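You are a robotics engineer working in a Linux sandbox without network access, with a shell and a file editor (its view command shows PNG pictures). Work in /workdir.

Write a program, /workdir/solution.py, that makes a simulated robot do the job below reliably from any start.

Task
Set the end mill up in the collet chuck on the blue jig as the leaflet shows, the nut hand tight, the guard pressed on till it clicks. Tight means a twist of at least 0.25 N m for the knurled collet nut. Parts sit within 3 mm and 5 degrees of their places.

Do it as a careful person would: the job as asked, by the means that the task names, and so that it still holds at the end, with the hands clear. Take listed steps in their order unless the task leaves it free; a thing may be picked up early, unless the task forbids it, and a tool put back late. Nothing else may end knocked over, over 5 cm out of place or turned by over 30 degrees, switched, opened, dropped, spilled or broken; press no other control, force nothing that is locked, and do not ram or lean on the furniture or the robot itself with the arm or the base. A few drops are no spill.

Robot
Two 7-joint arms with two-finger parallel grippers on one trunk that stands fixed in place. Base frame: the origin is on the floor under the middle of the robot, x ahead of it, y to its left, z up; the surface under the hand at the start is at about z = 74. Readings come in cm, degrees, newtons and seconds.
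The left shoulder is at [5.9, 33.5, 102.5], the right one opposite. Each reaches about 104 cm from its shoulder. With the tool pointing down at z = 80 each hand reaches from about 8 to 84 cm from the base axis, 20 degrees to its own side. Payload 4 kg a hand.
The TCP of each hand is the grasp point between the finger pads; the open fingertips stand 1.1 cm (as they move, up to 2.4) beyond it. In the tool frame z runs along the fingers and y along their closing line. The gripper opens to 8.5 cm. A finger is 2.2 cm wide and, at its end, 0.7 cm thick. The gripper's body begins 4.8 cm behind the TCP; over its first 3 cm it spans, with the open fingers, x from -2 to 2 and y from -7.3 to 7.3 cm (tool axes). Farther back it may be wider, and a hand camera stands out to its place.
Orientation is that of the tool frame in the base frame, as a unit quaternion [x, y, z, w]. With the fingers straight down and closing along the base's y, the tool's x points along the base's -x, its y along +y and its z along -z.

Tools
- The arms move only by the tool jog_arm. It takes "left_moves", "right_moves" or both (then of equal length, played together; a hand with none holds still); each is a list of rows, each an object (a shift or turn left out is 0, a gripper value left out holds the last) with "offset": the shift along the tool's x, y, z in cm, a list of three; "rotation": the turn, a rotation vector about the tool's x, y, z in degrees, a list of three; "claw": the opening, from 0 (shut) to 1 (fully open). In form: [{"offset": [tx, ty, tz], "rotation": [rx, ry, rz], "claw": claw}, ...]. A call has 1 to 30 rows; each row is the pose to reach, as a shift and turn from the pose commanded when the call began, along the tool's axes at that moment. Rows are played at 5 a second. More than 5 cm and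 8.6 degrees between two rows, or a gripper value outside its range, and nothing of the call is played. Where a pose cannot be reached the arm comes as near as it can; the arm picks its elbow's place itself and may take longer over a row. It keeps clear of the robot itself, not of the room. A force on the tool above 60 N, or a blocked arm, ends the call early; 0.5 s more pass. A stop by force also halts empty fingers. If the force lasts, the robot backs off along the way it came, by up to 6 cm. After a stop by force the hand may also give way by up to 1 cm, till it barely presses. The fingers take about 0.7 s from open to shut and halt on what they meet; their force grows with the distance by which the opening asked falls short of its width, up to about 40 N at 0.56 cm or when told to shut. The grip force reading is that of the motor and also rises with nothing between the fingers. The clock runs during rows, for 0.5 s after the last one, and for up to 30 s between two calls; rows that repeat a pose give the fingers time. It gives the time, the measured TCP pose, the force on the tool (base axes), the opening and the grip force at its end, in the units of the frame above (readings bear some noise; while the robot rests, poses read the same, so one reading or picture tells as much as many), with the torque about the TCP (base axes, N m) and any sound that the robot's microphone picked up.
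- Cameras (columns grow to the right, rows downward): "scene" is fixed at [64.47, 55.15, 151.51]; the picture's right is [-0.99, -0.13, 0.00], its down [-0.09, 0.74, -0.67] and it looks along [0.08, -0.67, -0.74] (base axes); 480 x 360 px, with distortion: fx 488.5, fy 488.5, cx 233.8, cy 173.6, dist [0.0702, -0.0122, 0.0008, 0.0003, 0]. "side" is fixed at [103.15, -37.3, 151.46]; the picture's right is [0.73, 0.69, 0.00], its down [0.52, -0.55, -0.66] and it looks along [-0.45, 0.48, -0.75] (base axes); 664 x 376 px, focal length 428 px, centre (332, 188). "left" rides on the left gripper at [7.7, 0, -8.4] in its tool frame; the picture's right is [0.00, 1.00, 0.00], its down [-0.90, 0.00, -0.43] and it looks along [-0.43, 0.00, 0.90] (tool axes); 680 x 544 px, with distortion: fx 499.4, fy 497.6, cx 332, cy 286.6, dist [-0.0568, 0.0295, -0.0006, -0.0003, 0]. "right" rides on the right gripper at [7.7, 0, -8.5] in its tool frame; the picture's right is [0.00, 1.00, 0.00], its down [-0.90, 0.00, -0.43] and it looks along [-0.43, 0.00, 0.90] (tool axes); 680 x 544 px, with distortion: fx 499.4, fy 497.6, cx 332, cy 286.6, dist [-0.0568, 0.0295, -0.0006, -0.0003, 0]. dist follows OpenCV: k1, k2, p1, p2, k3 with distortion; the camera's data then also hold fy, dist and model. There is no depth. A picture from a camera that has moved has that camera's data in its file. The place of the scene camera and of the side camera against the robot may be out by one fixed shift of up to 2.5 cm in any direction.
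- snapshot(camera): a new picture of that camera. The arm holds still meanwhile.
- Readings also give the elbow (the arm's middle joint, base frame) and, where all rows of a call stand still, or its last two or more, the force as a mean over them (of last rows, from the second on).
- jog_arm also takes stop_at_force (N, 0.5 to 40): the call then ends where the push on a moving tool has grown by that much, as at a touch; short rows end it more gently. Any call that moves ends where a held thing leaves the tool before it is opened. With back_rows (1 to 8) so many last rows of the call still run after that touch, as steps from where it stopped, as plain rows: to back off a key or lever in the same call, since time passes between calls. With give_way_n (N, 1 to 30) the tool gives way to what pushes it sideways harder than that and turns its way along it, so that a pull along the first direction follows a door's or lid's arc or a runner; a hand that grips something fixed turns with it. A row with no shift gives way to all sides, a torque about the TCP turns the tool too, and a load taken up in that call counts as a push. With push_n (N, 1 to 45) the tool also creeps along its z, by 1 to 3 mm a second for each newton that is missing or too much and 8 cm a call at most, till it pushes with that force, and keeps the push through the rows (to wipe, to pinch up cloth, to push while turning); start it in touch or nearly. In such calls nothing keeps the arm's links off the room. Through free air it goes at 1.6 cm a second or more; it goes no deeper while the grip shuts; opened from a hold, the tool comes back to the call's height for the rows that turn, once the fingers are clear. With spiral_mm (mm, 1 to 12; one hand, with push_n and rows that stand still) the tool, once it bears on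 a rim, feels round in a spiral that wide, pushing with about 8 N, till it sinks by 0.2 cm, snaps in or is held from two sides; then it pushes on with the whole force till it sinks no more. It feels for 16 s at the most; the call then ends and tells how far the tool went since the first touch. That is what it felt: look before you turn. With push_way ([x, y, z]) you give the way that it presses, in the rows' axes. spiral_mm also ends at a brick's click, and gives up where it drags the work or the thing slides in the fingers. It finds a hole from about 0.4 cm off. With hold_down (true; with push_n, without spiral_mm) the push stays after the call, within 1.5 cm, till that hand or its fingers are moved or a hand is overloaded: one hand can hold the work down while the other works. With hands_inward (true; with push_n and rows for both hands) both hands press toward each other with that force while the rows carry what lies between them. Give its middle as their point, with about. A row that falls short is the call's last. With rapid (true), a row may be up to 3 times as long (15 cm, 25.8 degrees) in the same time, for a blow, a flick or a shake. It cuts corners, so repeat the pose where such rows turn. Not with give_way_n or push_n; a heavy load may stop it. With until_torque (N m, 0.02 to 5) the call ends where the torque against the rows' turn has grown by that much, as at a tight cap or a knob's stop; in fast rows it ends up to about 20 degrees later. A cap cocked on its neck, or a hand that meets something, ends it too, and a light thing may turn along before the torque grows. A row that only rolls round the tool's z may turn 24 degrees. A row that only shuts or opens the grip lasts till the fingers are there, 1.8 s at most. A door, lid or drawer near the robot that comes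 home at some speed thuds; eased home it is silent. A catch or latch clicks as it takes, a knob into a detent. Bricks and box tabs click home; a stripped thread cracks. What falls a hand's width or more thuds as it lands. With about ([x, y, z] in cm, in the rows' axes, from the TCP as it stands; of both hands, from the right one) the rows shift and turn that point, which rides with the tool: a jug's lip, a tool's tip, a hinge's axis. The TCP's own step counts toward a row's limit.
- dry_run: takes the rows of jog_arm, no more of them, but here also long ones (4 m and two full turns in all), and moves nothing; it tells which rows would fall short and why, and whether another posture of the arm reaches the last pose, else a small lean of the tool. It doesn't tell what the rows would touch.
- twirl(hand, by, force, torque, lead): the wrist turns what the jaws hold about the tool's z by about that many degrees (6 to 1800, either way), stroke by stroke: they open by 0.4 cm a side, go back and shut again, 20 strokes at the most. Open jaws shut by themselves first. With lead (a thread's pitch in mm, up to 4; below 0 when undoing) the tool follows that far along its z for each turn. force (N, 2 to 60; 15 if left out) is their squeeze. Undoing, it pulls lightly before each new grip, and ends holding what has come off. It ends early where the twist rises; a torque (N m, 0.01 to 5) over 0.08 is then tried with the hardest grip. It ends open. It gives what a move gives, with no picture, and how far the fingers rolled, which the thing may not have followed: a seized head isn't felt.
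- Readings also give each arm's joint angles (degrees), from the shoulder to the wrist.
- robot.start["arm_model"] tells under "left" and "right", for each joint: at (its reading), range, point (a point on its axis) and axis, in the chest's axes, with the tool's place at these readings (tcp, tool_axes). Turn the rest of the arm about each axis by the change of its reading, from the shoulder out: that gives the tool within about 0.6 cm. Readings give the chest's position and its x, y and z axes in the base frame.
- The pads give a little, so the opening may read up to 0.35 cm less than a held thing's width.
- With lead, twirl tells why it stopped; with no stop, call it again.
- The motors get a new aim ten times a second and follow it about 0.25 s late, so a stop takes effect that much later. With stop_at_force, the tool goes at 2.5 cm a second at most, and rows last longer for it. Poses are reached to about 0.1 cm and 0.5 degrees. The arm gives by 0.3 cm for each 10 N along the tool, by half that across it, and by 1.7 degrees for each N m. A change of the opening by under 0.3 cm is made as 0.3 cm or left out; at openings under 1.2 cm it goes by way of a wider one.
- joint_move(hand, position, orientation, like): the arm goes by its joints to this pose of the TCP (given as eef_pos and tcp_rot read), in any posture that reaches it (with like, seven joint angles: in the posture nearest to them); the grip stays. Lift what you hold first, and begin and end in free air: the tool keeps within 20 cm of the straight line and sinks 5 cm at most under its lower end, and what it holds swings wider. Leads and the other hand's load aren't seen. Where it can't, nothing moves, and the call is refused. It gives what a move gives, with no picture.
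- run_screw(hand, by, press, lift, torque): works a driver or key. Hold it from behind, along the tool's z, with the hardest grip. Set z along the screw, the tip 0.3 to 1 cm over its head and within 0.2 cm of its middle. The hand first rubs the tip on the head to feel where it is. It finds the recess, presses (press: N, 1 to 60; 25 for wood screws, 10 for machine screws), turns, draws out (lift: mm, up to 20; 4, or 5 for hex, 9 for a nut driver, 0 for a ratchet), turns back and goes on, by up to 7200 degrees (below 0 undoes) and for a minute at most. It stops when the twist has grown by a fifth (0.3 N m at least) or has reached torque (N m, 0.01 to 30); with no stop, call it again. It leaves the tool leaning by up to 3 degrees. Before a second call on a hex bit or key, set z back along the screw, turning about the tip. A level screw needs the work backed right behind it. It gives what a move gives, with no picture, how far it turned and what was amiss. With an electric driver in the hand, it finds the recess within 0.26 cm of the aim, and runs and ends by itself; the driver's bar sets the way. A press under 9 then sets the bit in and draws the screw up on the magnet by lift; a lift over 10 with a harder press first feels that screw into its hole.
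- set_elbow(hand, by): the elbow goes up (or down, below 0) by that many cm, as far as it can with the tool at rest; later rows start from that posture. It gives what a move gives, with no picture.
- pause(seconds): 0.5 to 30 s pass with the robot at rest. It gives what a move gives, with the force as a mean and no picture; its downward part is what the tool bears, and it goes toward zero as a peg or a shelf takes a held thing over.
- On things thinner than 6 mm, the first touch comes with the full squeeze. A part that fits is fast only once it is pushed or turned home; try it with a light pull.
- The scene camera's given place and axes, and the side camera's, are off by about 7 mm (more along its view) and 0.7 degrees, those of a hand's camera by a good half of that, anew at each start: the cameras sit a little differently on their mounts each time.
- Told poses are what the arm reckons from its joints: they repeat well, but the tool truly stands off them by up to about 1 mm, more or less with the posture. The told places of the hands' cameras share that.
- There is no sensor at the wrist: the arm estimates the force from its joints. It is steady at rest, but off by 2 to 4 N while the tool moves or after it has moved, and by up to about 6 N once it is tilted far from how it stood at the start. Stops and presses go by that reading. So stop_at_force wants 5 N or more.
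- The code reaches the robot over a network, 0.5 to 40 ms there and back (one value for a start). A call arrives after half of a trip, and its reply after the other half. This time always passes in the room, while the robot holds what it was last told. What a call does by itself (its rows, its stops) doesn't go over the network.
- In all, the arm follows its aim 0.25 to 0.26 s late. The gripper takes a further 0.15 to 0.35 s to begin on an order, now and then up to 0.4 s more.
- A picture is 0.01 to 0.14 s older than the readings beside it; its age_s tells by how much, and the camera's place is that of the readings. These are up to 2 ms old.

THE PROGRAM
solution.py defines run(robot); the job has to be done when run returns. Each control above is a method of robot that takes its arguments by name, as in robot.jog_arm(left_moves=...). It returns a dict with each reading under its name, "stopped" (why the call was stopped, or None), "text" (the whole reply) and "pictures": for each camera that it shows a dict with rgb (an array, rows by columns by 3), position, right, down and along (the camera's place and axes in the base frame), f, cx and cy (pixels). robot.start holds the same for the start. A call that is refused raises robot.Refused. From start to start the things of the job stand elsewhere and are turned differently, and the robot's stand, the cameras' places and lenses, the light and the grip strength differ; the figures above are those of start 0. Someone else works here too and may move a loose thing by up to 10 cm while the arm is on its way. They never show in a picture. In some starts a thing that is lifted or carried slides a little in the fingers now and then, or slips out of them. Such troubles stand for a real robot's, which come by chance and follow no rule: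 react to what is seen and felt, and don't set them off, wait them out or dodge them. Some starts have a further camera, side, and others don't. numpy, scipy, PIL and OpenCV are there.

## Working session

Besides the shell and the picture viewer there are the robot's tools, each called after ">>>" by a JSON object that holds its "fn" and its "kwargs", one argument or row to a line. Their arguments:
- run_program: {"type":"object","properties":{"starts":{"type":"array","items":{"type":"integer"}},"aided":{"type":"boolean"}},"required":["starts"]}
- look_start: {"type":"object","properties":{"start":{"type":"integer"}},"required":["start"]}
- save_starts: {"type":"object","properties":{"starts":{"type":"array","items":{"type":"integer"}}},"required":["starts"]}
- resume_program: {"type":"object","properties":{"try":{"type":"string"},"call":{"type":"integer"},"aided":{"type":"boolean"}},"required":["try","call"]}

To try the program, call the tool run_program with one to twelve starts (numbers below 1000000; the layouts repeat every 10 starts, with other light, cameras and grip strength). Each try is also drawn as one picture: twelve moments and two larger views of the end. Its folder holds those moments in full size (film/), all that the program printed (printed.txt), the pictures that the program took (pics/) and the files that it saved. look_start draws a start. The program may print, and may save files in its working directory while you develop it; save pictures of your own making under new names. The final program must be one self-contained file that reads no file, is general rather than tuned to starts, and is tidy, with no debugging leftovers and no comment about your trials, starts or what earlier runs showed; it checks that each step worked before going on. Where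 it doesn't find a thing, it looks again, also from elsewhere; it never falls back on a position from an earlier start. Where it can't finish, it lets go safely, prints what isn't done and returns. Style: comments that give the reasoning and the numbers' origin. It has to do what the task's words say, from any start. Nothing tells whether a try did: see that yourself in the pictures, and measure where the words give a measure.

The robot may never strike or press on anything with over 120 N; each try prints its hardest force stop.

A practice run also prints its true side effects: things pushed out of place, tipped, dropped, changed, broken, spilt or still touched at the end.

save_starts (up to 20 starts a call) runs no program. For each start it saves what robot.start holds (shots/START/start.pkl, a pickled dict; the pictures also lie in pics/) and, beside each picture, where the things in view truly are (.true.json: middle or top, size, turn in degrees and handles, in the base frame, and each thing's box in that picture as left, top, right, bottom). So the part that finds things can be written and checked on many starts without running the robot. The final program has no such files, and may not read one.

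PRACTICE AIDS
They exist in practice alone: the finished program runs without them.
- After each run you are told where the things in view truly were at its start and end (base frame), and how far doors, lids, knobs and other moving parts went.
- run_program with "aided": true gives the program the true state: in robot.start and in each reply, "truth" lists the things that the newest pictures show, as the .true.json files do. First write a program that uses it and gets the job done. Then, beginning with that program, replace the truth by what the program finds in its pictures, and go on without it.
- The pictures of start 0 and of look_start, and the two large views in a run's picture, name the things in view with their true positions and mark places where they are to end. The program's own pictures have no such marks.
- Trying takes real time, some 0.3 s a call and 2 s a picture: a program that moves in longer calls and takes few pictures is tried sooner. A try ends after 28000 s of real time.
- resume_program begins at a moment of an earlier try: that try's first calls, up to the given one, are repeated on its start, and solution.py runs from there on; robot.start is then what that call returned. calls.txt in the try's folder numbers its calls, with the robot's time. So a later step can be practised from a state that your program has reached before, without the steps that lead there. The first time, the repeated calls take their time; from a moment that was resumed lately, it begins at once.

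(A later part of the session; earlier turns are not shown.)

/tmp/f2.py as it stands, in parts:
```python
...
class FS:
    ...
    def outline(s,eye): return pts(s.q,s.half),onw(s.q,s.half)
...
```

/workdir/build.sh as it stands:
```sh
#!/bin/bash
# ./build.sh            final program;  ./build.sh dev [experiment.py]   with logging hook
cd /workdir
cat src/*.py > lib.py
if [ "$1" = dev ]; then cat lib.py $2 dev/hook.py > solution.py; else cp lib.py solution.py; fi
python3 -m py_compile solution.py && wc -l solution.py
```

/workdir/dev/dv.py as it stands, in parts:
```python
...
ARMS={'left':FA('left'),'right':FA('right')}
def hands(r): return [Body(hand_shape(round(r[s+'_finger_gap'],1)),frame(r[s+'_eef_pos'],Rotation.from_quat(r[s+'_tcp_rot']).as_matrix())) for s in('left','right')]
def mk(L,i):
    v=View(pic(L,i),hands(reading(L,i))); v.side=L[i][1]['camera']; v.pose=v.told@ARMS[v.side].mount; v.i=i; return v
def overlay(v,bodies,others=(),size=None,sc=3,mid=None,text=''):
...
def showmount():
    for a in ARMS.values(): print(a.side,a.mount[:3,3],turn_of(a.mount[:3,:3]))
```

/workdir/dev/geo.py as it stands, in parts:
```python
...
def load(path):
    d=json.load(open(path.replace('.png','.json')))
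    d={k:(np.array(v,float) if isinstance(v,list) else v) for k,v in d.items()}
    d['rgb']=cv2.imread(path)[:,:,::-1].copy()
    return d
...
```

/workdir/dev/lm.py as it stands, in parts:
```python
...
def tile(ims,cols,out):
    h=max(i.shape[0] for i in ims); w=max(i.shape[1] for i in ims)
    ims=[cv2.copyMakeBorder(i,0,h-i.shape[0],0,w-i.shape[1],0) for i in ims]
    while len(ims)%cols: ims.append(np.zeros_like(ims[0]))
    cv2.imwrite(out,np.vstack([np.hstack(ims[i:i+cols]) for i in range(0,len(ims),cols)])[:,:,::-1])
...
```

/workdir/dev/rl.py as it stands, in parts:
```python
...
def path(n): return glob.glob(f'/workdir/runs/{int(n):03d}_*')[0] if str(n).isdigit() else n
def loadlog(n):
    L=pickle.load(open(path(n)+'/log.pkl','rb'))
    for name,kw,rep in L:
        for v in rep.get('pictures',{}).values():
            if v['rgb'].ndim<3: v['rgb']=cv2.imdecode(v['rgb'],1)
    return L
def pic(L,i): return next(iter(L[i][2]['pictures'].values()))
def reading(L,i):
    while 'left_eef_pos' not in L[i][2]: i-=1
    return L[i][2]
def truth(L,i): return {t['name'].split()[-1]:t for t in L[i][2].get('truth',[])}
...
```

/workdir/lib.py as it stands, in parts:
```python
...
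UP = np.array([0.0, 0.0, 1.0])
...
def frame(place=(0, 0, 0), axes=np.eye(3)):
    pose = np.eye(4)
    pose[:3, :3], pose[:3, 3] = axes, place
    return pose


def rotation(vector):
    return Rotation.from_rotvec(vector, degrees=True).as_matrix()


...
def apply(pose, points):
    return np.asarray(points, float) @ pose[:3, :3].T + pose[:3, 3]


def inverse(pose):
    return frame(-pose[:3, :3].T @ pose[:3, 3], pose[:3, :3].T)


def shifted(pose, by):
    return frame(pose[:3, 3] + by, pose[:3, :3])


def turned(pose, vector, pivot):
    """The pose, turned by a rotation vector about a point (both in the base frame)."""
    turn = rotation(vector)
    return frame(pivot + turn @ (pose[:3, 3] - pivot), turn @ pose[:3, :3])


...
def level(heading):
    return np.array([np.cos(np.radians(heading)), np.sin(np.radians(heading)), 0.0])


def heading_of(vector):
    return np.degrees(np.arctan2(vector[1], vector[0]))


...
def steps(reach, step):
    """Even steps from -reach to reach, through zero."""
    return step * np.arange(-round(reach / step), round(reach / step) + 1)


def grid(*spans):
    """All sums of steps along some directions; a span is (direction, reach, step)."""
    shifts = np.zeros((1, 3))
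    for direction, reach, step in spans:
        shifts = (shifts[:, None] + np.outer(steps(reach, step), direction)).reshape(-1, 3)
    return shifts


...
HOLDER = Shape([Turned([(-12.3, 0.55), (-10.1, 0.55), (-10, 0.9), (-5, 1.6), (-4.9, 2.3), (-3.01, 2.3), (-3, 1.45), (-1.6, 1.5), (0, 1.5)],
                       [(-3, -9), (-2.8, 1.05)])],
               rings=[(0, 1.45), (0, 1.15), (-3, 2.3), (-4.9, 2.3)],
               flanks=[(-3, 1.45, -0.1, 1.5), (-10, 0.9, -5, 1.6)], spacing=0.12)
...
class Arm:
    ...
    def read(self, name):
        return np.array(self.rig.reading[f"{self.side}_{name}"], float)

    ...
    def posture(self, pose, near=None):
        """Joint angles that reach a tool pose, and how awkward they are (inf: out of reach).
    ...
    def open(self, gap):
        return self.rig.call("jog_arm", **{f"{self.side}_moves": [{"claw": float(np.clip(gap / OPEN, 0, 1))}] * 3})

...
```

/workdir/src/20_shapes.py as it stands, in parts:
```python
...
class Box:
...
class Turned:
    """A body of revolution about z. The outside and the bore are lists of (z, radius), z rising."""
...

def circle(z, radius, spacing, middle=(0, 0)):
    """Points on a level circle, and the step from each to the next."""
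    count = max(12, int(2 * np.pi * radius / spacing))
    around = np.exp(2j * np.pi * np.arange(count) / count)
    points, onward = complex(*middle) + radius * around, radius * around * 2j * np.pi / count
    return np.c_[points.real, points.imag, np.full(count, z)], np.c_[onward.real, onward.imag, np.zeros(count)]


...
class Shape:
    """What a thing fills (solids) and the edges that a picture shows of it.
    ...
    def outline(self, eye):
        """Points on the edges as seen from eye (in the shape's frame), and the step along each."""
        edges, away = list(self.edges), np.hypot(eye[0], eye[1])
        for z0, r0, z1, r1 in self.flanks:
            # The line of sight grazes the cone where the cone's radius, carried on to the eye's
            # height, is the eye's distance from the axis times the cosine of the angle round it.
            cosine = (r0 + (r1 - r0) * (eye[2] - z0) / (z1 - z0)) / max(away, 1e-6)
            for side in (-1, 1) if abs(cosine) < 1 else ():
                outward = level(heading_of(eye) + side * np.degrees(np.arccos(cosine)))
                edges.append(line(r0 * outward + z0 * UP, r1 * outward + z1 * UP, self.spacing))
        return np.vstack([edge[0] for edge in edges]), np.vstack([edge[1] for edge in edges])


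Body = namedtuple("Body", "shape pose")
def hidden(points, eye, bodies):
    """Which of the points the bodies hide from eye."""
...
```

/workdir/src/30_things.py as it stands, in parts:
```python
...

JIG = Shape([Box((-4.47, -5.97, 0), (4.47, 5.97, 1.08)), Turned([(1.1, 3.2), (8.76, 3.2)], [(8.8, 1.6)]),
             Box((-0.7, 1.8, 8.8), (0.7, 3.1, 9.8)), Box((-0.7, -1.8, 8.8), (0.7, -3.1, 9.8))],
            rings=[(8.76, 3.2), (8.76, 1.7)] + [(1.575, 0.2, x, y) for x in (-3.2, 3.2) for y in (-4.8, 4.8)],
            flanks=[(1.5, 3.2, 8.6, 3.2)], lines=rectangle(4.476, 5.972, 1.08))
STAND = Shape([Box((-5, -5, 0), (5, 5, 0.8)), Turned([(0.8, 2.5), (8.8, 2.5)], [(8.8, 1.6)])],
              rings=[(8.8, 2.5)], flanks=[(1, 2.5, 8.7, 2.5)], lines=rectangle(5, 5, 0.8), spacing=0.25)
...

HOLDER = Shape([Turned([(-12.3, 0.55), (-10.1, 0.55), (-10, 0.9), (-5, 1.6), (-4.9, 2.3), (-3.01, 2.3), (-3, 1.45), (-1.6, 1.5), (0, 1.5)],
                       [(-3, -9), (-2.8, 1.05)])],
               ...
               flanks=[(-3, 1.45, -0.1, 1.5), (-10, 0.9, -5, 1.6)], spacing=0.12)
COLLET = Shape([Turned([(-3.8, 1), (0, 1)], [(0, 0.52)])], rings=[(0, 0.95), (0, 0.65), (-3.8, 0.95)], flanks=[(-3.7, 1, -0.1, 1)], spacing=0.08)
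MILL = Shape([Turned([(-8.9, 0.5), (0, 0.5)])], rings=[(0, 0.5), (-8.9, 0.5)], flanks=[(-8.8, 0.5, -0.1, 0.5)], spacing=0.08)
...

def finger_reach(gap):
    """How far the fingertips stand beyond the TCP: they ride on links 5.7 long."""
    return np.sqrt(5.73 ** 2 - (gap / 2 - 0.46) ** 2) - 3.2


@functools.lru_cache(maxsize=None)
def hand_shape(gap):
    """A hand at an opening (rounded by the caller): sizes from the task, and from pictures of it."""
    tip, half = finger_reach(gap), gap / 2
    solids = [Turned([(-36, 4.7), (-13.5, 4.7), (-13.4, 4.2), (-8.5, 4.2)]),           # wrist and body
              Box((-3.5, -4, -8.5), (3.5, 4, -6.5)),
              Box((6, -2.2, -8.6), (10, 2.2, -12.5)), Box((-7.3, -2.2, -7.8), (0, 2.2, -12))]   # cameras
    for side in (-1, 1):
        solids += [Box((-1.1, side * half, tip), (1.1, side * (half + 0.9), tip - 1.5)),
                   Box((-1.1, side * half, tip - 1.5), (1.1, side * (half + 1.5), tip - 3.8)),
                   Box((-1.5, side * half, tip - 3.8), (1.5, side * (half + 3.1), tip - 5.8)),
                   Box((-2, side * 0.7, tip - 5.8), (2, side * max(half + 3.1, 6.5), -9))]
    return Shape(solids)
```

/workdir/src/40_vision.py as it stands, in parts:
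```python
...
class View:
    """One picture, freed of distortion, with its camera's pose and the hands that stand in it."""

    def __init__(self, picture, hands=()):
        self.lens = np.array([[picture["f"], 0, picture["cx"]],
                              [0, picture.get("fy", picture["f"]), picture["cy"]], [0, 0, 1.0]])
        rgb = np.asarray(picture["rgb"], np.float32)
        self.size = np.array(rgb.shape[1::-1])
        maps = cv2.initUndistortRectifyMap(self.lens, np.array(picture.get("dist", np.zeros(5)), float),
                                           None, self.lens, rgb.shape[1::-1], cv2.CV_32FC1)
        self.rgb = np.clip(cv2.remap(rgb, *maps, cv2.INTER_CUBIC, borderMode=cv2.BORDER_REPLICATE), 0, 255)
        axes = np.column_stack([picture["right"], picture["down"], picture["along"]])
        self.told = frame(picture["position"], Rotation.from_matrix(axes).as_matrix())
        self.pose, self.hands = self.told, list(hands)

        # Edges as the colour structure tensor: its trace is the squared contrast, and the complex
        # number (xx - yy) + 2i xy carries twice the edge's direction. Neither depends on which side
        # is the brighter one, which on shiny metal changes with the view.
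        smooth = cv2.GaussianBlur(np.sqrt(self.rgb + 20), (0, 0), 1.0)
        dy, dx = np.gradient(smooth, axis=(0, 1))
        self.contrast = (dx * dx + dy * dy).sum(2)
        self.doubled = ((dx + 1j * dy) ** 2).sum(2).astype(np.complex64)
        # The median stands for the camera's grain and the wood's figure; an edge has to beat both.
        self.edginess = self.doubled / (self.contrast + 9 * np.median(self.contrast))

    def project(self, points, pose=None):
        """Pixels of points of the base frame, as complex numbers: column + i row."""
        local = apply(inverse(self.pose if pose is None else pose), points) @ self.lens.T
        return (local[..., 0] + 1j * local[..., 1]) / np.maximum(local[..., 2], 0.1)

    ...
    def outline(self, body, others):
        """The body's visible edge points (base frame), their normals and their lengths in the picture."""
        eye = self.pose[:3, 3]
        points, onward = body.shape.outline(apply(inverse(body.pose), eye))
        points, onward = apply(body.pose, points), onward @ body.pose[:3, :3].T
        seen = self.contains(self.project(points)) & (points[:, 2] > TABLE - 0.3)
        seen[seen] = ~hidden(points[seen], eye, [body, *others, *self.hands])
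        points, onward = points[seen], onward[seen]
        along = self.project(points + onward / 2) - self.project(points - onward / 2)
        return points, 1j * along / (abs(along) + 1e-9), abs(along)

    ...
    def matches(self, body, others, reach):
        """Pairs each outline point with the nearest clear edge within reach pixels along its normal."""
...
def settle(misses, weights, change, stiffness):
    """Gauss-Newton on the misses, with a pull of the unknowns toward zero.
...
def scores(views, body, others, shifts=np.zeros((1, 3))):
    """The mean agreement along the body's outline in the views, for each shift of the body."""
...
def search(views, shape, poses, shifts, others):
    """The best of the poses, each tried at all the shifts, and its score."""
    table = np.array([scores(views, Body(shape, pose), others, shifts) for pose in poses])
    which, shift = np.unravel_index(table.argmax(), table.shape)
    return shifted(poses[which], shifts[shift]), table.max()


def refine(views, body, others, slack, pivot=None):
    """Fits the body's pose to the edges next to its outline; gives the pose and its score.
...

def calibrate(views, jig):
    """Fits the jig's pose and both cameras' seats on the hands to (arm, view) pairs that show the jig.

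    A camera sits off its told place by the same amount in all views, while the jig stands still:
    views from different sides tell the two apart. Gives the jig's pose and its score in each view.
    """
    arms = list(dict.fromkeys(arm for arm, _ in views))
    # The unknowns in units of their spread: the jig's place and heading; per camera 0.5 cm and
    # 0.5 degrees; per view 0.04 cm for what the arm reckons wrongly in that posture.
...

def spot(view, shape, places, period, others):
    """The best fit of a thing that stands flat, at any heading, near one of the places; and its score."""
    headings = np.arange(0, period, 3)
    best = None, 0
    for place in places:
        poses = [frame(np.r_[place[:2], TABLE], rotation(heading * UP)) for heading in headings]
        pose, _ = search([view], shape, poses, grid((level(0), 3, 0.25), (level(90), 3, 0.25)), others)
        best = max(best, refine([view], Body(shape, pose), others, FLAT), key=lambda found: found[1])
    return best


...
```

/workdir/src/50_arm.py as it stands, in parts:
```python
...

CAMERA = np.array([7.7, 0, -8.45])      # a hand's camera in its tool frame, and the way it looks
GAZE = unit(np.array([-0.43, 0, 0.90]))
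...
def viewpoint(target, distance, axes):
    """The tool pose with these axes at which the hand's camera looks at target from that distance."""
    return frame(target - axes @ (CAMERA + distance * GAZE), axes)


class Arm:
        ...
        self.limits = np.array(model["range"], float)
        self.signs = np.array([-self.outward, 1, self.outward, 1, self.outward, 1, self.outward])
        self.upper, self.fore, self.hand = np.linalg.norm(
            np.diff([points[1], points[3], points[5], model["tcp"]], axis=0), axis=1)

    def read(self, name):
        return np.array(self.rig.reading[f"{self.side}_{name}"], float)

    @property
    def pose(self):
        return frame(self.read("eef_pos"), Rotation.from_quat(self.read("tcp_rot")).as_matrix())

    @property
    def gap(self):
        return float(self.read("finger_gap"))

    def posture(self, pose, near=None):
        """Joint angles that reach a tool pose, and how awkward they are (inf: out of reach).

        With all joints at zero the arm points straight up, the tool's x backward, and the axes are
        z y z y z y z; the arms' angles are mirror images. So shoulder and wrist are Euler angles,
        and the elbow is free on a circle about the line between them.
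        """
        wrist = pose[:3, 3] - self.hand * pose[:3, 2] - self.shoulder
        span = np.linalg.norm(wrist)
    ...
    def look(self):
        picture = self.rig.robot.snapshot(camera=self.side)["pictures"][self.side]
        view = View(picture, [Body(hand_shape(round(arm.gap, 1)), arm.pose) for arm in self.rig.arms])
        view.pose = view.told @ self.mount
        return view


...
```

```bash
cd /workdir
./py - <<'E'
import re
s=open('src/30_things.py').read()
a=s.index('def finger_reach')
s=s[:a]+'''def finger_reach(gap):
    """How far the fingertips stand beyond the TCP: they ride on links 5.7 long."""
    return np.sqrt(5.73 ** 2 - (gap / 2 - 0.46) ** 2) - 3.21


@functools.lru_cache(maxsize=None)
def hand_shape(gap):
    """A hand at an opening (rounded by the caller), with the edges of its pads that its camera sees."""
    tip, half, lines = finger_reach(gap), gap / 2, []
    solids = [Turned([(-36, 4.7), (-13.5, 4.7), (-13.4, 4.2), (-8.5, 4.2)]),           # wrist and body
              Box((-3.5, -4, -8.5), (3.5, 4, -6.5)),
              Box((6, -2.2, -8.6), (10, 2.2, -12.5)), Box((-7.3, -2.2, -7.8), (0, 2.2, -12))]   # cameras
    for side in (-1, 1):
        face, strip, back = side * half, side * (half + 0.13), side * (half + 0.64)
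        solids += [Box((-1.1, face, tip), (1.1, back, tip - 3.8)),
                   Box((-0.7, back, tip - 0.8), (0.7, side * (half + 1.4), tip - 3.8)),
                   Box((-1.5, back, tip - 3.8), (1.5, side * (half + 3.1), tip - 5.8)),
                   Box((-2, side * 0.7, tip - 5.8), (2, side * max(half + 3.1, 6.5), -9))]
        lines += [((1.11, y, tip - 3.7), (1.11, y, tip - 0.6)) for y in (strip, back)]
        lines += [((1.11, strip, tip - 3.8), (1.11, back, tip - 3.8)), ((-0.5, face, tip), (0.5, face, tip)),
                  ((-1.11, face, tip - 2.6), (-1.11, face, tip - 0.6)), ((0.8, face, tip + 0.05), (0.8, back, tip + 0.05))]
    return Shape(solids, lines=lines, spacing=0.1)
'''
open('src/30_things.py','w').write(s)
s=open('src/40_vision.py').read()
a=s.index('def calibrate'); b=s.index('def spot')
s=s[:a]+'''def register(view, bodies, others):
    """Shifts the view till the bodies, whose poses are known, lie on their edges in it.

    That takes out what the arm reckons wrongly in this posture, some 0.1 cm.
    """
    start, change = view.pose, np.zeros(3)
    for reach in (4, 2):
        pairs = [(view.matches(body, [*bodies, *others], reach), body.pose) for body in bodies]
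        change = settle(lambda x: np.concatenate([found.misses(view, pose, shifted(start, 0.1 * x)) for found, pose in pairs]),
                        np.concatenate([found.weights for found, _ in pairs]), change, 2)
        view.pose = shifted(start, 0.1 * change)
    return view


def calibrate(views, jig):
    """Fits the jig's pose and each camera's seat on its hand to views that show the jig.

    A camera sits off its told place by the same amount in all views. Its own fingers, close by,
    give its place; the jig, which stands still while it is seen from all sides, gives its aim.
    Returns the jig's pose and the seats by side.
    """
    sides = sorted({view.side for view in views})
    # The unknowns in units of their spread: the jig's place and heading; per camera 0.5 cm and
    # 0.5 degrees; per view 0.06 cm for what the arm reckons wrongly in that posture.
    spread = np.r_[1, 1, 0.3, 3, np.full(6 * len(sides), 0.5), np.full(3 * len(views), 0.06)]

    def unpack(change):
        placing, seats, errors = np.split(change * spread, [4, 4 + 6 * len(sides)])
        mounts = {side: frame(shift, rotation(turn)) for side, (shift, turn) in zip(sides, seats.reshape(-1, 2, 3))}
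        return shifted(turned(jig, placing[3] * UP, jig[:3, 3]), placing[:3]), mounts, errors.reshape(-1, 3)

    def misses(change):
        pose, mounts, errors = unpack(change)
        return np.concatenate([found.misses(view, seen, view.told @ mounts[view.side])
                               for view, error, pair in zip(views, errors, pairs)
                               for found, seen in zip(pair, (shifted(pose, -error), view.hands[0].pose))])

    def match(view, body, reach, step):
        """Looks for the body's edges up to reach cm around where it is thought to be."""
        right, down, along = view.pose[:3, :3].T
        shifts = grid((right, reach, step), (down, reach, step), (along, reach, 3 * step))
        pose, _ = search([view], body.shape, [body.pose], shifts, [])
        pose, _ = refine([view], Body(body.shape, pose), [], [step * 3] * 3 + [1, 1, 1])
        return view.matches(Body(body.shape, pose), [], 2)

    change = np.zeros(len(spread))
    for first in (True, False):
        pose, mounts, _ = unpack(change)
        pairs = []
        for view in views:
            view.pose = view.told @ mounts[view.side]
            pairs.append([match(view, Body(JIG, pose), 1.8 if first else 0.2, 0.1)])
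            if not first:       # the fingers are so near that they are only found with the seat roughly known
                pairs[-1].append(match(view, view.hands[0], 0.45, 0.03))
        for _ in range(2):
            change = settle(misses, np.concatenate([found.weights for pair in pairs for found in pair]), change, 2)
    pose, mounts, errors = unpack(change)
    for view, error in zip(views, errors):
        view.pose = shifted(view.told @ mounts[view.side], error)
    return pose, mounts


'''+s[b:]
s=s.replace('''    def __init__(self, picture, hands=()):
''','''    def __init__(self, picture, side, hands):
''').replace("self.pose, self.hands = self.told, list(hands)","self.pose, self.side, self.hands = self.told, side, hands")
s=s.replace("seen[seen] = ~hidden(points[seen], eye, [body, *others, *self.hands])","""screens = [body] + [other for other in (*others, *self.hands) if other.shape is not body.shape or other is self.hands[1]]
        seen[seen] = ~hidden(points[seen], eye, screens)""")
open('src/40_vision.py','w').write(s)
s=open('dev/dv.py').read()
s=s.replace("v=View(pic(L,i),hands(reading(L,i))); v.side=L[i][1]['camera'];","side=L[i][1]['camera']; v=View(pic(L,i),side,hands(reading(L,i))[::1 if side=='left' else -1]);")
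s+='''
def cal(L,idx):
    for a in ARMS.values(): a.mount=np.eye(4)
    V=[mk(L,i) for i in idx]; jig,m=calibrate(V,frame((73.3,2.2,74)))
    for k in m: ARMS[k].mount=m[k]
    print('jig',jig[:3,3],heading_of(jig[:3,0]),np.array([scores([v],Body(JIG,jig),[])[0] for v in V]),np.array([scores([v],Body(v.hands[0].shape,shifted(v.hands[0].pose,v.pose[:3,3]-(v.told@m[v.side])[:3,3])),[])[0] for v in V])); showmount(); return jig
def calc(n,idx=None):
    import os
    L=loadlog(n); f=f'/tmp/cal{n}.pkl'
    if idx is not None or not os.path.exists(f):
        jig=cal(L,idx); pickle.dump((jig,{k:a.mount for k,a in ARMS.items()}),open(f,'wb'))
    jig,m=pickle.load(open(f,'rb'))
    for k in m: ARMS[k].mount=m[k]
    return L,jig
'''
open('dev/dv.py','w').write(s)
E
./build.sh dev; cat > /tmp/c1.py <<'E'
from dv import *
t=time.time()
calc(15,[4, 6, 8, 10, 12, 14, 16, 19, 21, 23, 25, 27]); print(time.time()-t)
calc(16,[4, 7, 11, 15, 18, 21, 24, 28, 32, 35]); print(time.time()-t)
L=loadlog(16)
cal(L,[4,11,15,21,28,32]); cal(L,[4,7,11,21,24,28])
E
./py /tmp/c1.py
```

```text
1077 solution.py
jig [73.04  2.01 73.98] -0.1386336065841605 [0.85 0.84 0.87 0.85 0.84 0.88 0.87 0.86 0.84 0.86 0.86 0.86] [0.91 0.87 0.91 0.92 0.7  0.89 0.92 0.92 0.8  0.91 0.91 0.9 ]
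left [0.41 0.35 0.08] [ 0.39 -0.01 -0.09]
right [-0.08  0.17 -1.02] [ 0.23  0.04 -0.09]
12.055041313171387
jig [73.02  1.88 73.87] -0.237776995085768 [0.8  0.8  0.79 0.77 0.8  0.81 0.87 0.85 0.83 0.81] [0.21 0.07 0.91 0.87 0.87 0.6  0.87 0.74 0.78 0.83]
left [ 0.1  -0.06  0.52] [-0.36 -0.2   0.05]
right [-0.28  0.01 -0.31] [ 0.45 -0.05 -0.18]
21.604329586029053
jig [73.04  1.89 73.83] -0.2228383700993391 [0.8  0.79 0.77 0.81 0.86 0.84] [0.23 0.9  0.87 0.59 0.75 0.81]
left [ 0.1  -0.05  0.51] [-0.3  -0.17  0.07]
right [-0.28  0.02 -0.31] [ 0.54 -0.09 -0.2 ]
jig [73.03  1.88 73.83] -0.32884994319231836 [0.8  0.81 0.8  0.81 0.87 0.86] [0.88 0.81 0.16 0.73 0.87 0.72]
left [ 0.24 -0.06  0.53] [-0.46 -0.56  0.09]
right [-0.28  0.04 -0.31] [ 0.56 -0.02 -0.12]
```

```bash
cd /workdir && ./py - <<'E'
s=open('src/40_vision.py').read()
a=s.index('    def match(view, body, reach, step):'); b=s.index('    pose, mounts, errors = unpack(change)\n    for view, error')
s=s[:a]+'''    def shift_to(view, body, reach, step):
        """How far from its pose, within reach cm, the body shows in the view; and its score there."""
        right, down, along = view.pose[:3, :3].T
        poses = [shifted(body.pose, depth * along) for depth in steps(reach, 3 * step)]
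        pose, score = search([view], body.shape, poses, grid((right, reach, step), (down, reach, step)), [])
        return pose[:3, 3] - body.pose[:3, 3], score

    change = np.zeros(len(spread))
    for number, side in enumerate(sides):
        tries = [(view, *shift_to(view, view.hands[0], 1.3, 0.05)) for view in views if view.side == side]
        view, shift, _ = max(tries, key=lambda found: found[2])
        change[4 + 6 * number:][:3] = -shift @ view.pose[:3, :3] / 0.5
    for reach in (1.8, 0.2, 0):
        pose, mounts, errors = unpack(change)
        pairs = []
        for view, error in zip(views, errors):
            view.pose = view.told @ mounts[view.side]
            seen = shifted(pose, -error)
            seen = shifted(seen, shift_to(view, Body(JIG, seen), reach, 0.1)[0])
            pairs.append([view.matches(body, [], 3) for body in (Body(JIG, seen), view.hands[0])])
        change = settle(misses, np.concatenate([found.weights for pair in pairs for found in pair]), change, 2)
'''+s[b:]
s=s.replace("self.pose, self.side, self.hands = self.told, side, hands","""self.pose, self.side = self.told, side
        # The camera's reading is finer than the tool's, so the own hand is placed from it.
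        self.hands = [Body(hands[0].shape, self.told @ inverse(CAMERA)), hands[1]]""")
open('src/40_vision.py','w').write(s)
s=open('src/30_things.py').read()
s=s.replace('def finger_reach','''# A hand's camera in the tool frame, as told: its right, its down and the way it looks.
CAMERA = frame((7.69, 0, -8.475), np.transpose([(0, 1, 0), (-0.9028, 0, -0.43), (-0.43, 0, 0.9028)]))


def finger_reach''',1)
open('src/30_things.py','w').write(s)
s=open('src/50_arm.py').read()
a=s.index('CAMERA = np'); b=s.index('OPEN =')
s=s[:a]+s[b:]
s=s.replace("axes @ (CAMERA + distance * GAZE)","axes @ apply(CAMERA, (0, 0, distance))")
s=s.replace("view = View(picture, [Body(hand_shape(round(arm.gap, 1)), arm.pose) for arm in self.rig.arms])","view = View(picture, self.side, [self.body, self.other.body])")
s=s.replace('''    def posture(self''','''    @property
    def body(self):
        return Body(hand_shape(round(self.gap, 2)), self.pose)

    @property
    def other(self):
        return self.rig.right if self is self.rig.left else self.rig.left

    def posture(self''')
open('src/50_arm.py','w').write(s)
s=open('dev/dv.py').read()
s=s.replace("round(r[s+'_finger_gap'],1)","round(r[s+'_finger_gap'],2)")
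open('dev/dv.py','w').write(s)
E
./build.sh dev; ./py /tmp/c1.py
```

```text
1091 solution.py
jig [73.02  1.99 73.97] -0.06869234062806544 [0.85 0.84 0.86 0.85 0.81 0.88 0.87 0.85 0.83 0.85 0.87 0.86] [0.91 0.9  0.91 0.92 0.91 0.94 0.93 0.92 0.92 0.91 0.93 0.92]
left [0.42 0.34 0.05] [ 0.34 -0.   -0.13]
right [-0.11  0.19 -0.99] [ 0.23  0.15 -0.18]
17.09313440322876
jig [73.02  1.89 73.9 ] -0.08896456219550593 [0.79 0.81 0.81 0.76 0.79 0.81 0.87 0.86 0.84 0.8 ] [0.88 0.9  0.93 0.91 0.89 0.87 0.91 0.92 0.88 0.91]
left [ 0.15 -0.07  0.49] [-0.41 -0.32 -0.03]
right [-0.31  0.04 -0.41] [ 0.5  -0.   -0.37]
30.4191997051239
jig [73.04  1.89 73.86] -0.09306240692264439 [0.79 0.8  0.76 0.81 0.85 0.84] [0.88 0.93 0.91 0.87 0.92 0.88]
left [ 0.14 -0.07  0.48] [-0.37 -0.29 -0.03]
right [-0.3   0.04 -0.41] [ 0.51 -0.06 -0.36]
jig [73.01  1.88 73.94] -0.07057158488219374 [0.8  0.81 0.81 0.81 0.87 0.82] [0.89 0.9  0.93 0.88 0.91 0.92]
left [ 0.15 -0.08  0.49] [-0.46 -0.32 -0.03]
right [-0.33  0.03 -0.41] [ 0.43  0.1  -0.42]
```

```bash
cd /workdir && cat > /tmp/h1.py <<'E'
from dv import *
L,jig=calc(16)
J=Body(JIG,jig); ims=[]
for i in (60,69,88,68,53,38):
    v=mk(L,i); T=truth(L,i).get('holder'); print(i,T)
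    if i>55: register(v,[J],[]); print(v.pose[:3,3]-(v.told@ARMS[v.side].mount)[:3,3])
    pose=frame(np.r_[T['centre'][:2],T['foot_top_z'][1]],rotation(T['yaw']*UP))
    b=Body(HOLDER,pose); 
    p=v.project(v.outline(b,[J])[0]); mid=(p.real.min()+p.real.max())/2+1j*(p.imag.min()+p.imag.max())/2; size=max(np.ptp(p.real),np.ptp(p.imag))+40
    ims.append(overlay(v,[Body(Shape([],rings=[(0,.01)]),pose)],[J],size=size,sc=640/size,mid=mid))
tile(ims,3,'/tmp/a.png')
E
./py /tmp/h1.py
```

```text
60 {'name': 'taper holder', 'centre': [73.0, 1.9, 91.4], 'size': [4.3, 4.6, 12.3], 'yaw': -105.0, 'tilt': 0, 'foot_top_z': [85.3, 97.6]}
[ 0.01 -0.04 -0.01]
69 {'name': 'taper holder', 'centre': [73.1, 1.9, 82.7], 'size': [4.3, 4.6, 12.3], 'yaw': -105.0, 'tilt': 0, 'foot_top_z': [76.5, 88.8]}
[-0.   -0.03  0.03]
88 {'name': 'taper holder', 'centre': [73.1, 1.9, 82.7], 'size': [4.3, 4.6, 12.3], 'yaw': -105.0, 'tilt': 0, 'foot_top_z': [76.5, 88.8]}
[0.07 0.02 0.05]
68 {'name': 'taper holder', 'centre': [73.1, 1.9, 82.7], 'size': [4.3, 4.6, 12.3], 'yaw': -105.0, 'tilt': 0, 'foot_top_z': [76.5, 88.8]}
[ 0.07 -0.07 -0.06]
53 {'name': 'taper holder', 'centre': [74.9, 21.2, 81.8], 'size': [4.3, 4.6, 12.3], 'yaw': -26.0, 'tilt': 0, 'foot_top_z': [75.7, 88.0]}
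38 {'name': 'taper holder', 'centre': [74.9, 21.2, 81.8], 'size': [4.3, 4.6, 12.3], 'yaw': -26.0, 'tilt': 0, 'foot_top_z': [75.7, 88.0]}
```

View /tmp/a.png

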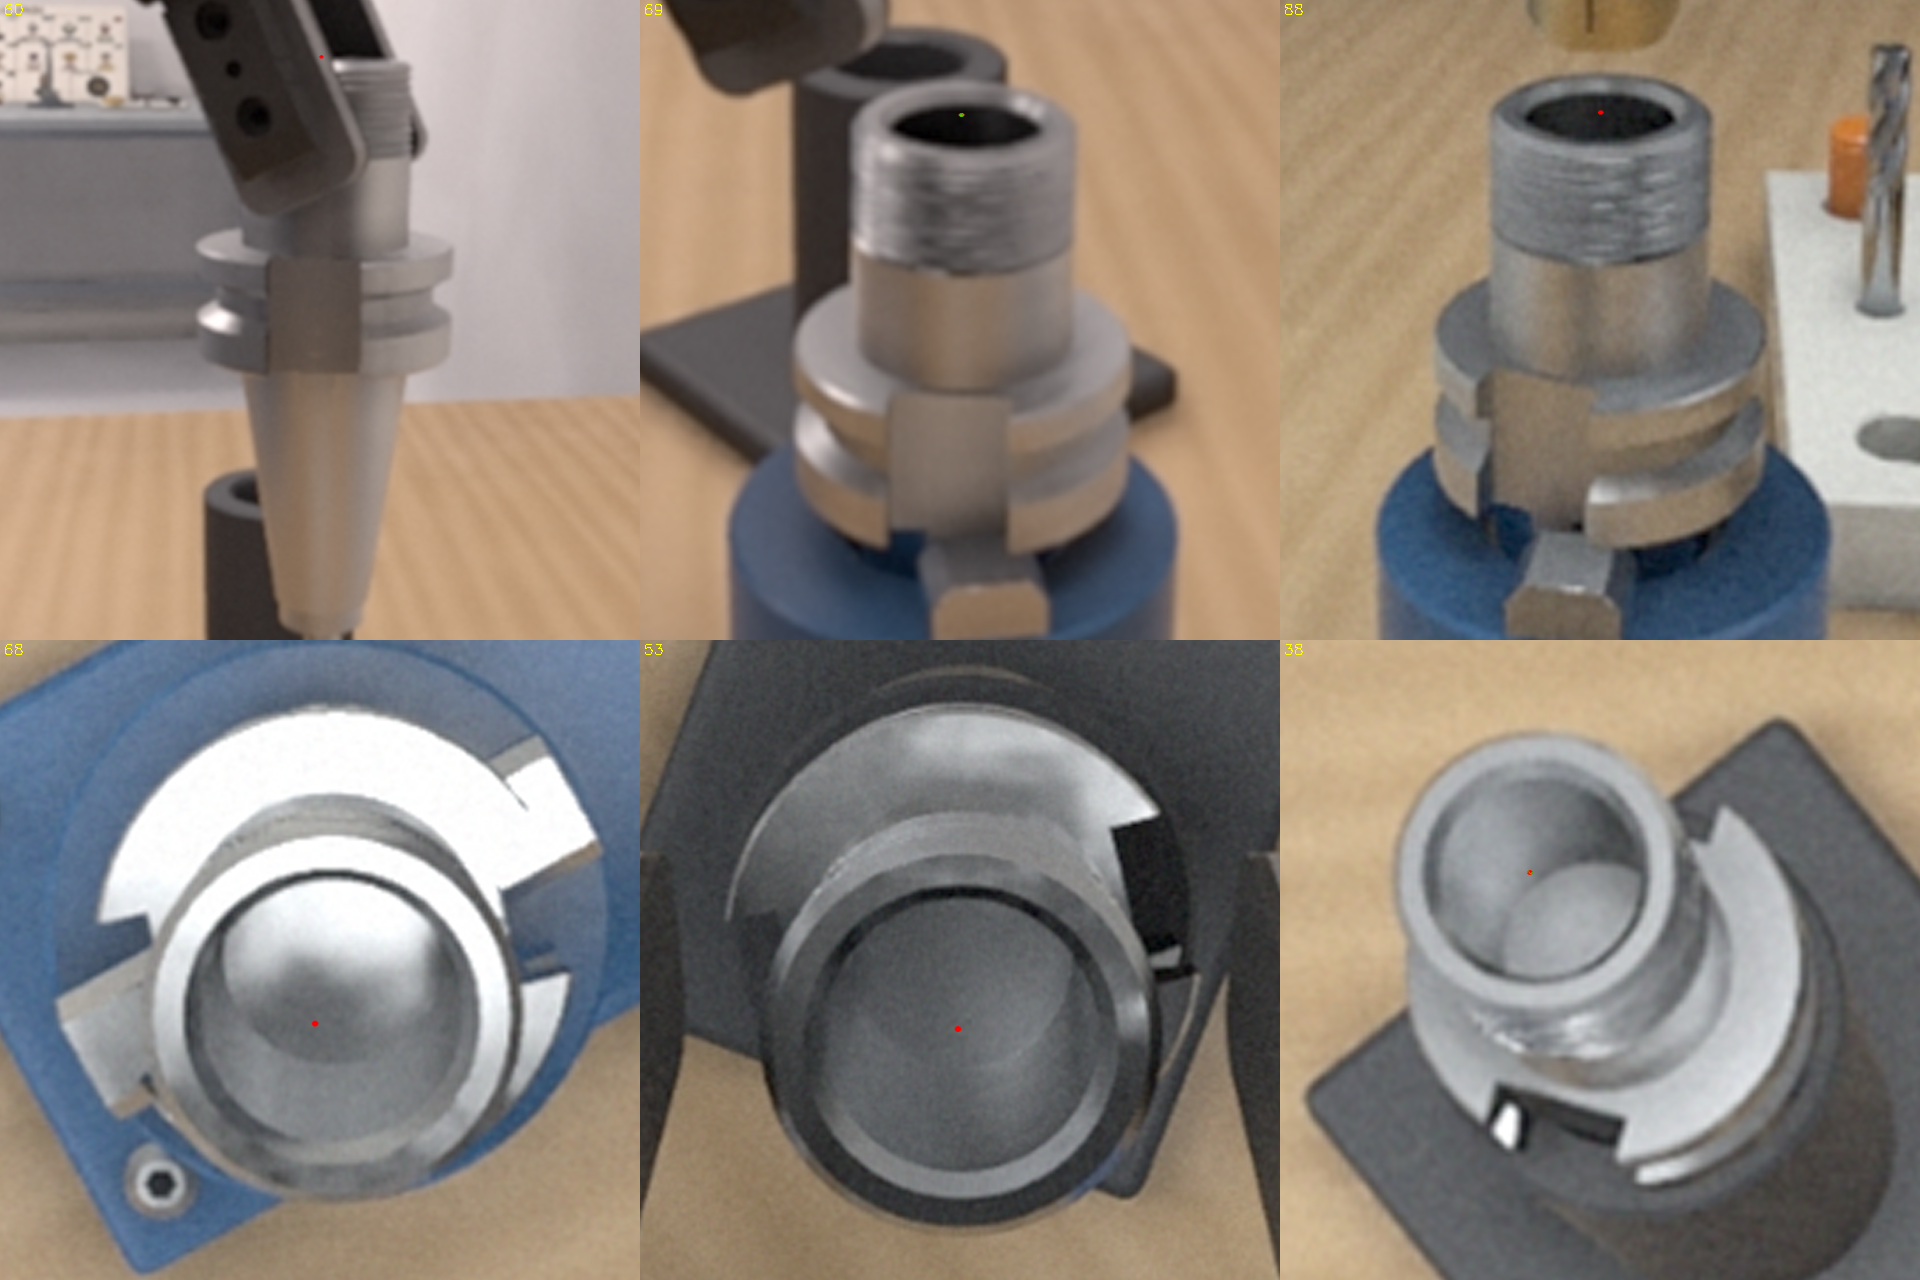

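```bash
cd /workdir && ./py - <<'E'
s=open('src/20_shapes.py').read()
s=s.replace('''def circle(z''','''class Slotted(Turned):
    """The holder: its flange has a slot on either side along x, 1.61 wide and down to 1.63 from the axis."""

    def distance(self, points):
        in_slot = np.minimum(0.805 - abs(points[..., 1]), abs(points[..., 0]) - 1.63)
        return np.maximum(super().distance(points), in_slot)


def circle(z''')
s=s.replace('''        return np.vstack([edge[0] for edge in edges]), np.vstack([edge[1] for edge in edges])
''','''        points, onward = (np.vstack(column) for column in zip(*edges))
        on_body = np.min([solid.distance(points) for solid in self.solids], 0) < 0.1     # slots cut rings short
        return points[on_body], onward[on_body]
''')
open('src/20_shapes.py','w').write(s)
s=open('src/30_things.py').read()
a=s.index('HOLDER ='); b=s.index('COLLET =')
s=s[:a]+'''HOLDER = Shape([Slotted([(-12.3, 0.55), (-10.05, 0.55), (-10.04, 0.88), (-5.01, 1.6), (-5, 2.3), (-3.01, 2.3), (-3, 1.45),
                         (-1.61, 1.45), (-1.6, 1.5), (-0.1, 1.5), (0, 1.42)], [(-2.8, -9), (-2.79, 1.02), (-0.15, 1.02), (0, 1.17)])],
               rings=[(-0.03, 1.47), (0, 1.17), (-0.15, 1.02), (-1.6, 1.5), (-3, 1.45), (-3, 2.3), (-5, 2.3), (-10.04, 0.88)],
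               flanks=[(-2.9, 1.45, -1.7, 1.45), (-1.5, 1.5, -0.1, 1.5), (-10, 0.885, -5.1, 1.6), (-12.2, 0.5, -10.2, 0.5)],
               lines=[ends for x, y in itertools.product((-1, 1), (-0.805, 0.805)) for ends in (
                   [(1.63 * x, y, -3), (2.15 * x, y, -3)], [(1.63 * x, y, -3), (1.63 * x, 0, -3)],
                   [(1.63 * x, y, -3), (1.63 * x, y, -5)], [(2.15 * x, y, -4.4), (2.15 * x, y, -5)],
                   [(2.15 * x, y, -3), (2.15 * x, y, -3.6)])], spacing=0.1)
'''+s[b:]
s=s.replace("Box((-0.7, -1.8, 8.8), (0.7, -3.1, 9.8))],","Box((-0.7, -1.8, 8.8), (0.7, -3.1, 9.8)),\n             *(Box((x - 0.3, y - 0.3, 1), (x + 0.3, y + 0.3, 1.57)) for x, y in SCREWS)],")
s=s.replace("for x in (-3.2, 3.2) for y in (-4.8, 4.8)]","for x, y in SCREWS]").replace("JIG = ","SCREWS = list(itertools.product((-3.2, 3.2), (-4.8, 4.8)))\nJIG = ").replace("[(8.8, 1.6)]),\n             Box","[(8.8, 1.7)]),\n             Box")
open('src/30_things.py','w').write(s)
E
./build.sh dev; cat > /tmp/h2.py <<'E'
from dv import *
L,jig=calc(16)
J=Body(JIG,jig); ims=[]
for idx in ((59,60),(68,69,88),(38,46,49,53)):
    V=[mk(L,i) for i in idx]; T=truth(L,idx[0]).get('holder')
    if idx[0]>55: [register(v,[J],[]) for v in V]
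    pose=frame(np.r_[T['centre'][:2],T['foot_top_z'][1]],rotation(T['yaw']*UP))
    O=[J,Body(STAND,frame((74.9,21.2,74),rotation(-61*UP)))]
    pose,sc=search(V,HOLDER,[pose],grid((level(0),.2,.05),(level(90),.2,.05),(UP,.2,.05)),O)
    pose,sc=refine(V,Body(HOLDER,pose),O,[.1,.1,.1,1,1,3]); print(pose[:3,3],heading_of(pose[:3,0]),sc,T)
    for v in V: 
        if v.i in(59,46,49): continue
        p=v.project(v.outline(Body(HOLDER,pose),O)[0]); size=max(np.ptp(p.real),np.ptp(p.imag))+20
        ims.append(overlay(v,[Body(HOLDER,pose)],O,size=size,sc=660/size))
tile(ims,3,'/tmp/a.png')
E
./py /tmp/h2.py
```

```text
1107 solution.py
[72.97  1.76 97.4 ] -103.44233410995368 0.6066091749117144 {'name': 'taper holder', 'centre': [73.0, 1.8, 91.4], 'size': [4.3, 4.6, 12.3], 'yaw': -105.0, 'tilt': 0, 'foot_top_z': [85.2, 97.5]}
[73.1   1.76 88.8 ] -104.6486809157981 0.6006504318992735 {'name': 'taper holder', 'centre': [73.1, 1.9, 82.7], 'size': [4.3, 4.6, 12.3], 'yaw': -105.0, 'tilt': 0, 'foot_top_z': [76.5, 88.8]}
[74.87 21.13 88.06] -24.25571471166276 0.633189496051589 {'name': 'taper holder', 'centre': [74.9, 21.2, 81.8], 'size': [4.3, 4.6, 12.3], 'yaw': -26.0, 'tilt': 0, 'foot_top_z': [75.7, 88.0]}
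```

View /tmp/a.png

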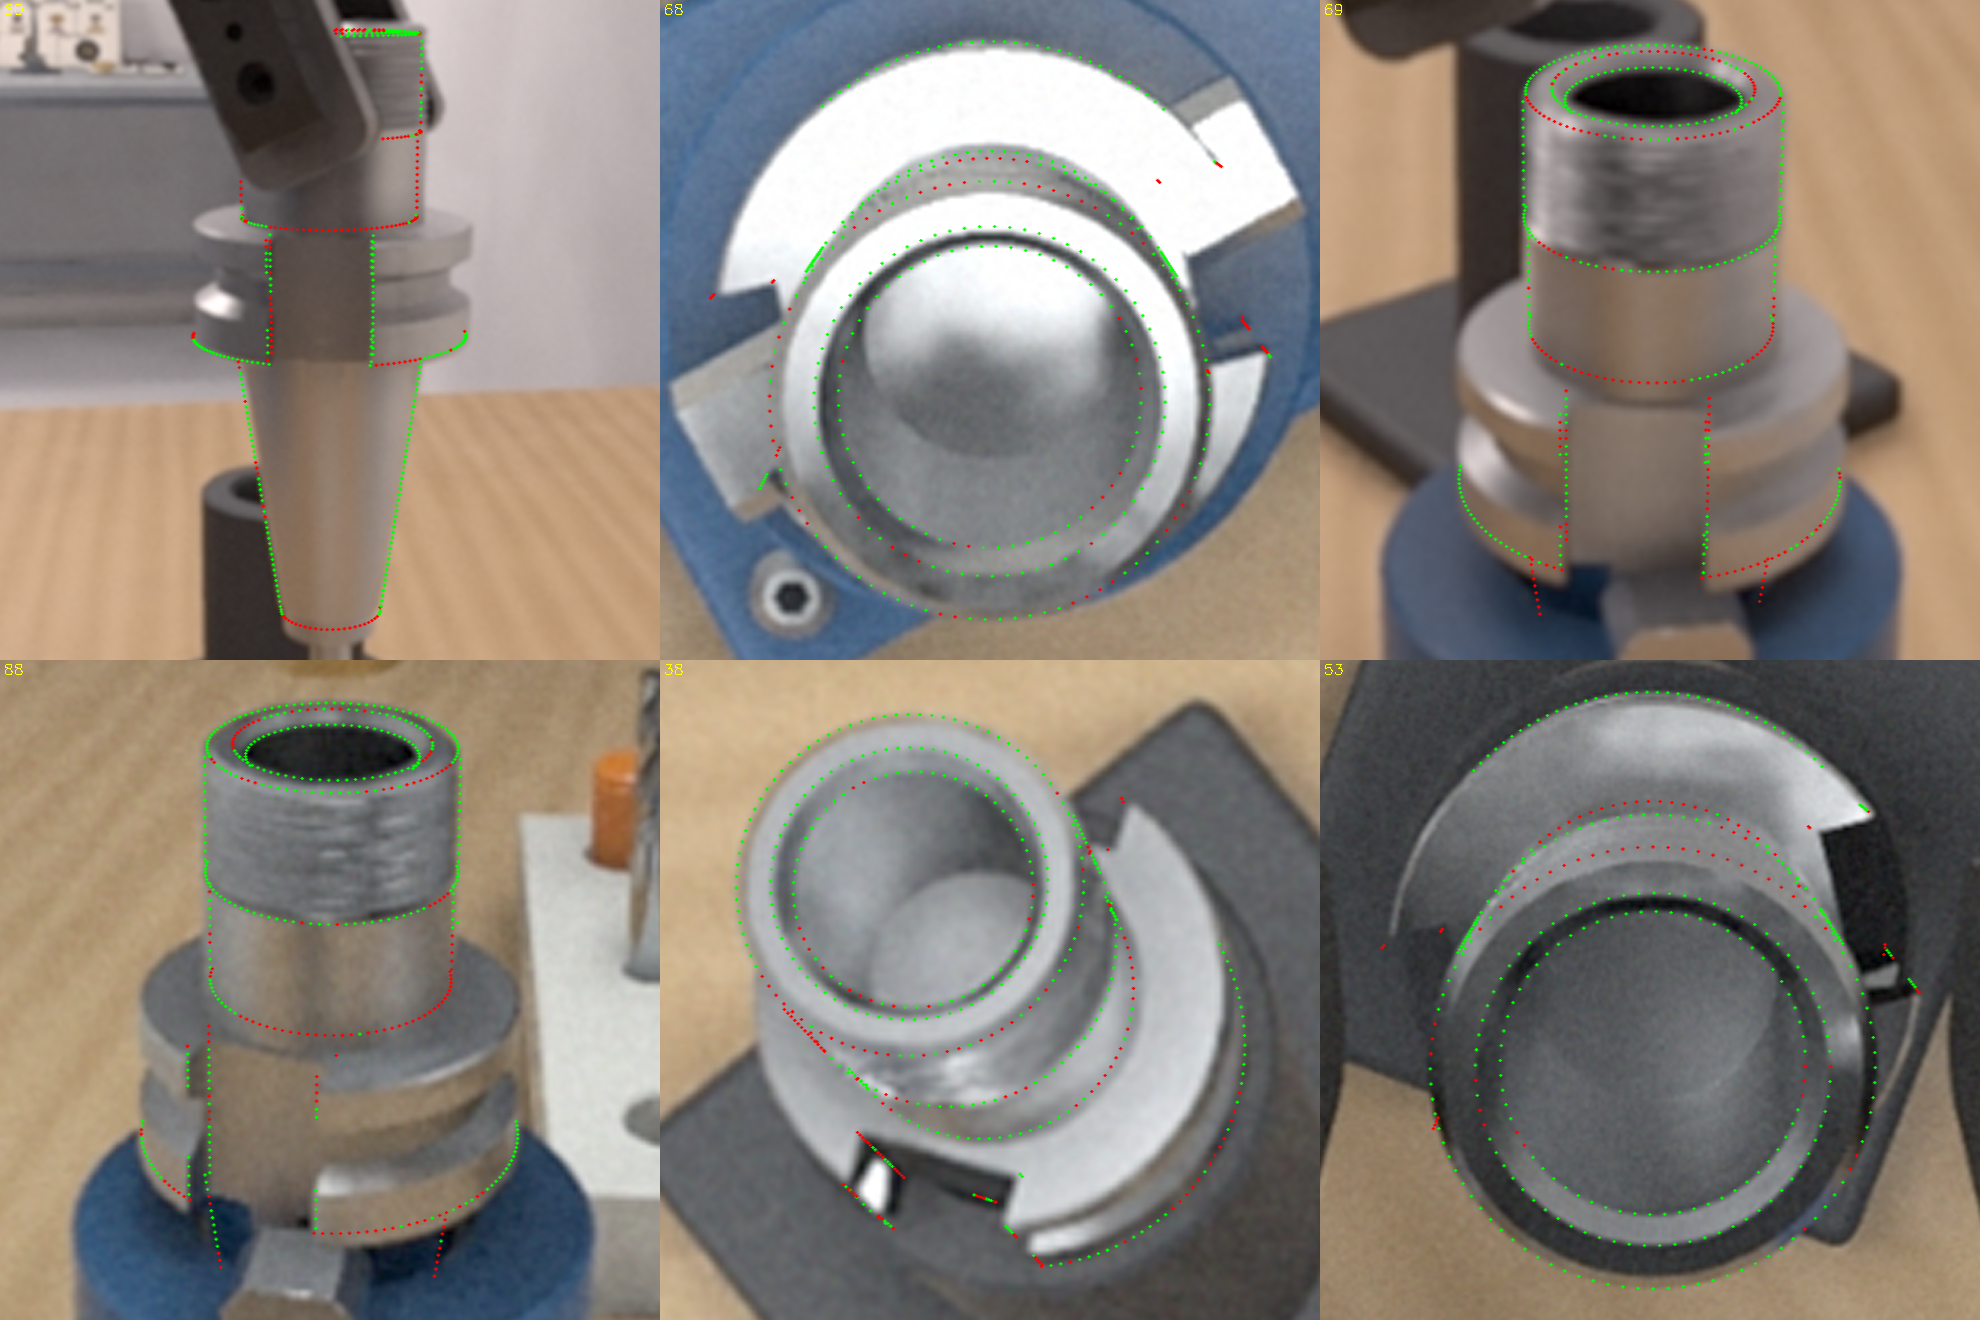

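```bash
cd /workdir && cat > /tmp/h3.py <<'E'
from dv import *
def crop(L,i,name,size=None,out=480):
    v=mk(L,i); T=truth(L,i).get(name)
    if T is None: return np.zeros((out,out,3),np.uint8)
    c=np.array(T['centre']); d=np.linalg.norm(c-v.pose[:3,3]); size=size or (max(T['size'])+1.5)*500/d
    return overlay(v,[Body(Shape([Box((0,0,0),(.1,.1,.1))],rings=[(0,.01)]),frame(c))],size=size,sc=out/size,mid=v.project(c),text=str(T['tilt']))
if __name__=='__main__':
    L,jig=calc(16)
    ims=[crop(L,i,'collet') for i in(74,77,81,87,88,98,102,103)]+[crop(L,i,'mill') for i in(107,111,115,121,122,132,136,88)]
    tile(ims,4,'/tmp/a.png')
    L,jig=calc(15)
    print([(i,L[i][1]['camera']) for i in range(140,len(L)) if L[i][0]=='snapshot'])
E
./py /tmp/h3.py
```

```text
[(140, 'left'), (143, 'right'), (146, 'right'), (148, 'right'), (150, 'right'), (152, 'right'), (155, 'right'), (159, 'left'), (162, 'right'), (163, 'left'), (165, 'right'), (166, 'left'), (170, 'right'), (171, 'left'), (174, 'right'), (177, 'right'), (179, 'right'), (181, 'right'), (183, 'right'), (186, 'right'), (190, 'left'), (193, 'right'), (194, 'left'), (196, 'right'), (197, 'left'), (201, 'right'), (202, 'left')]
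```

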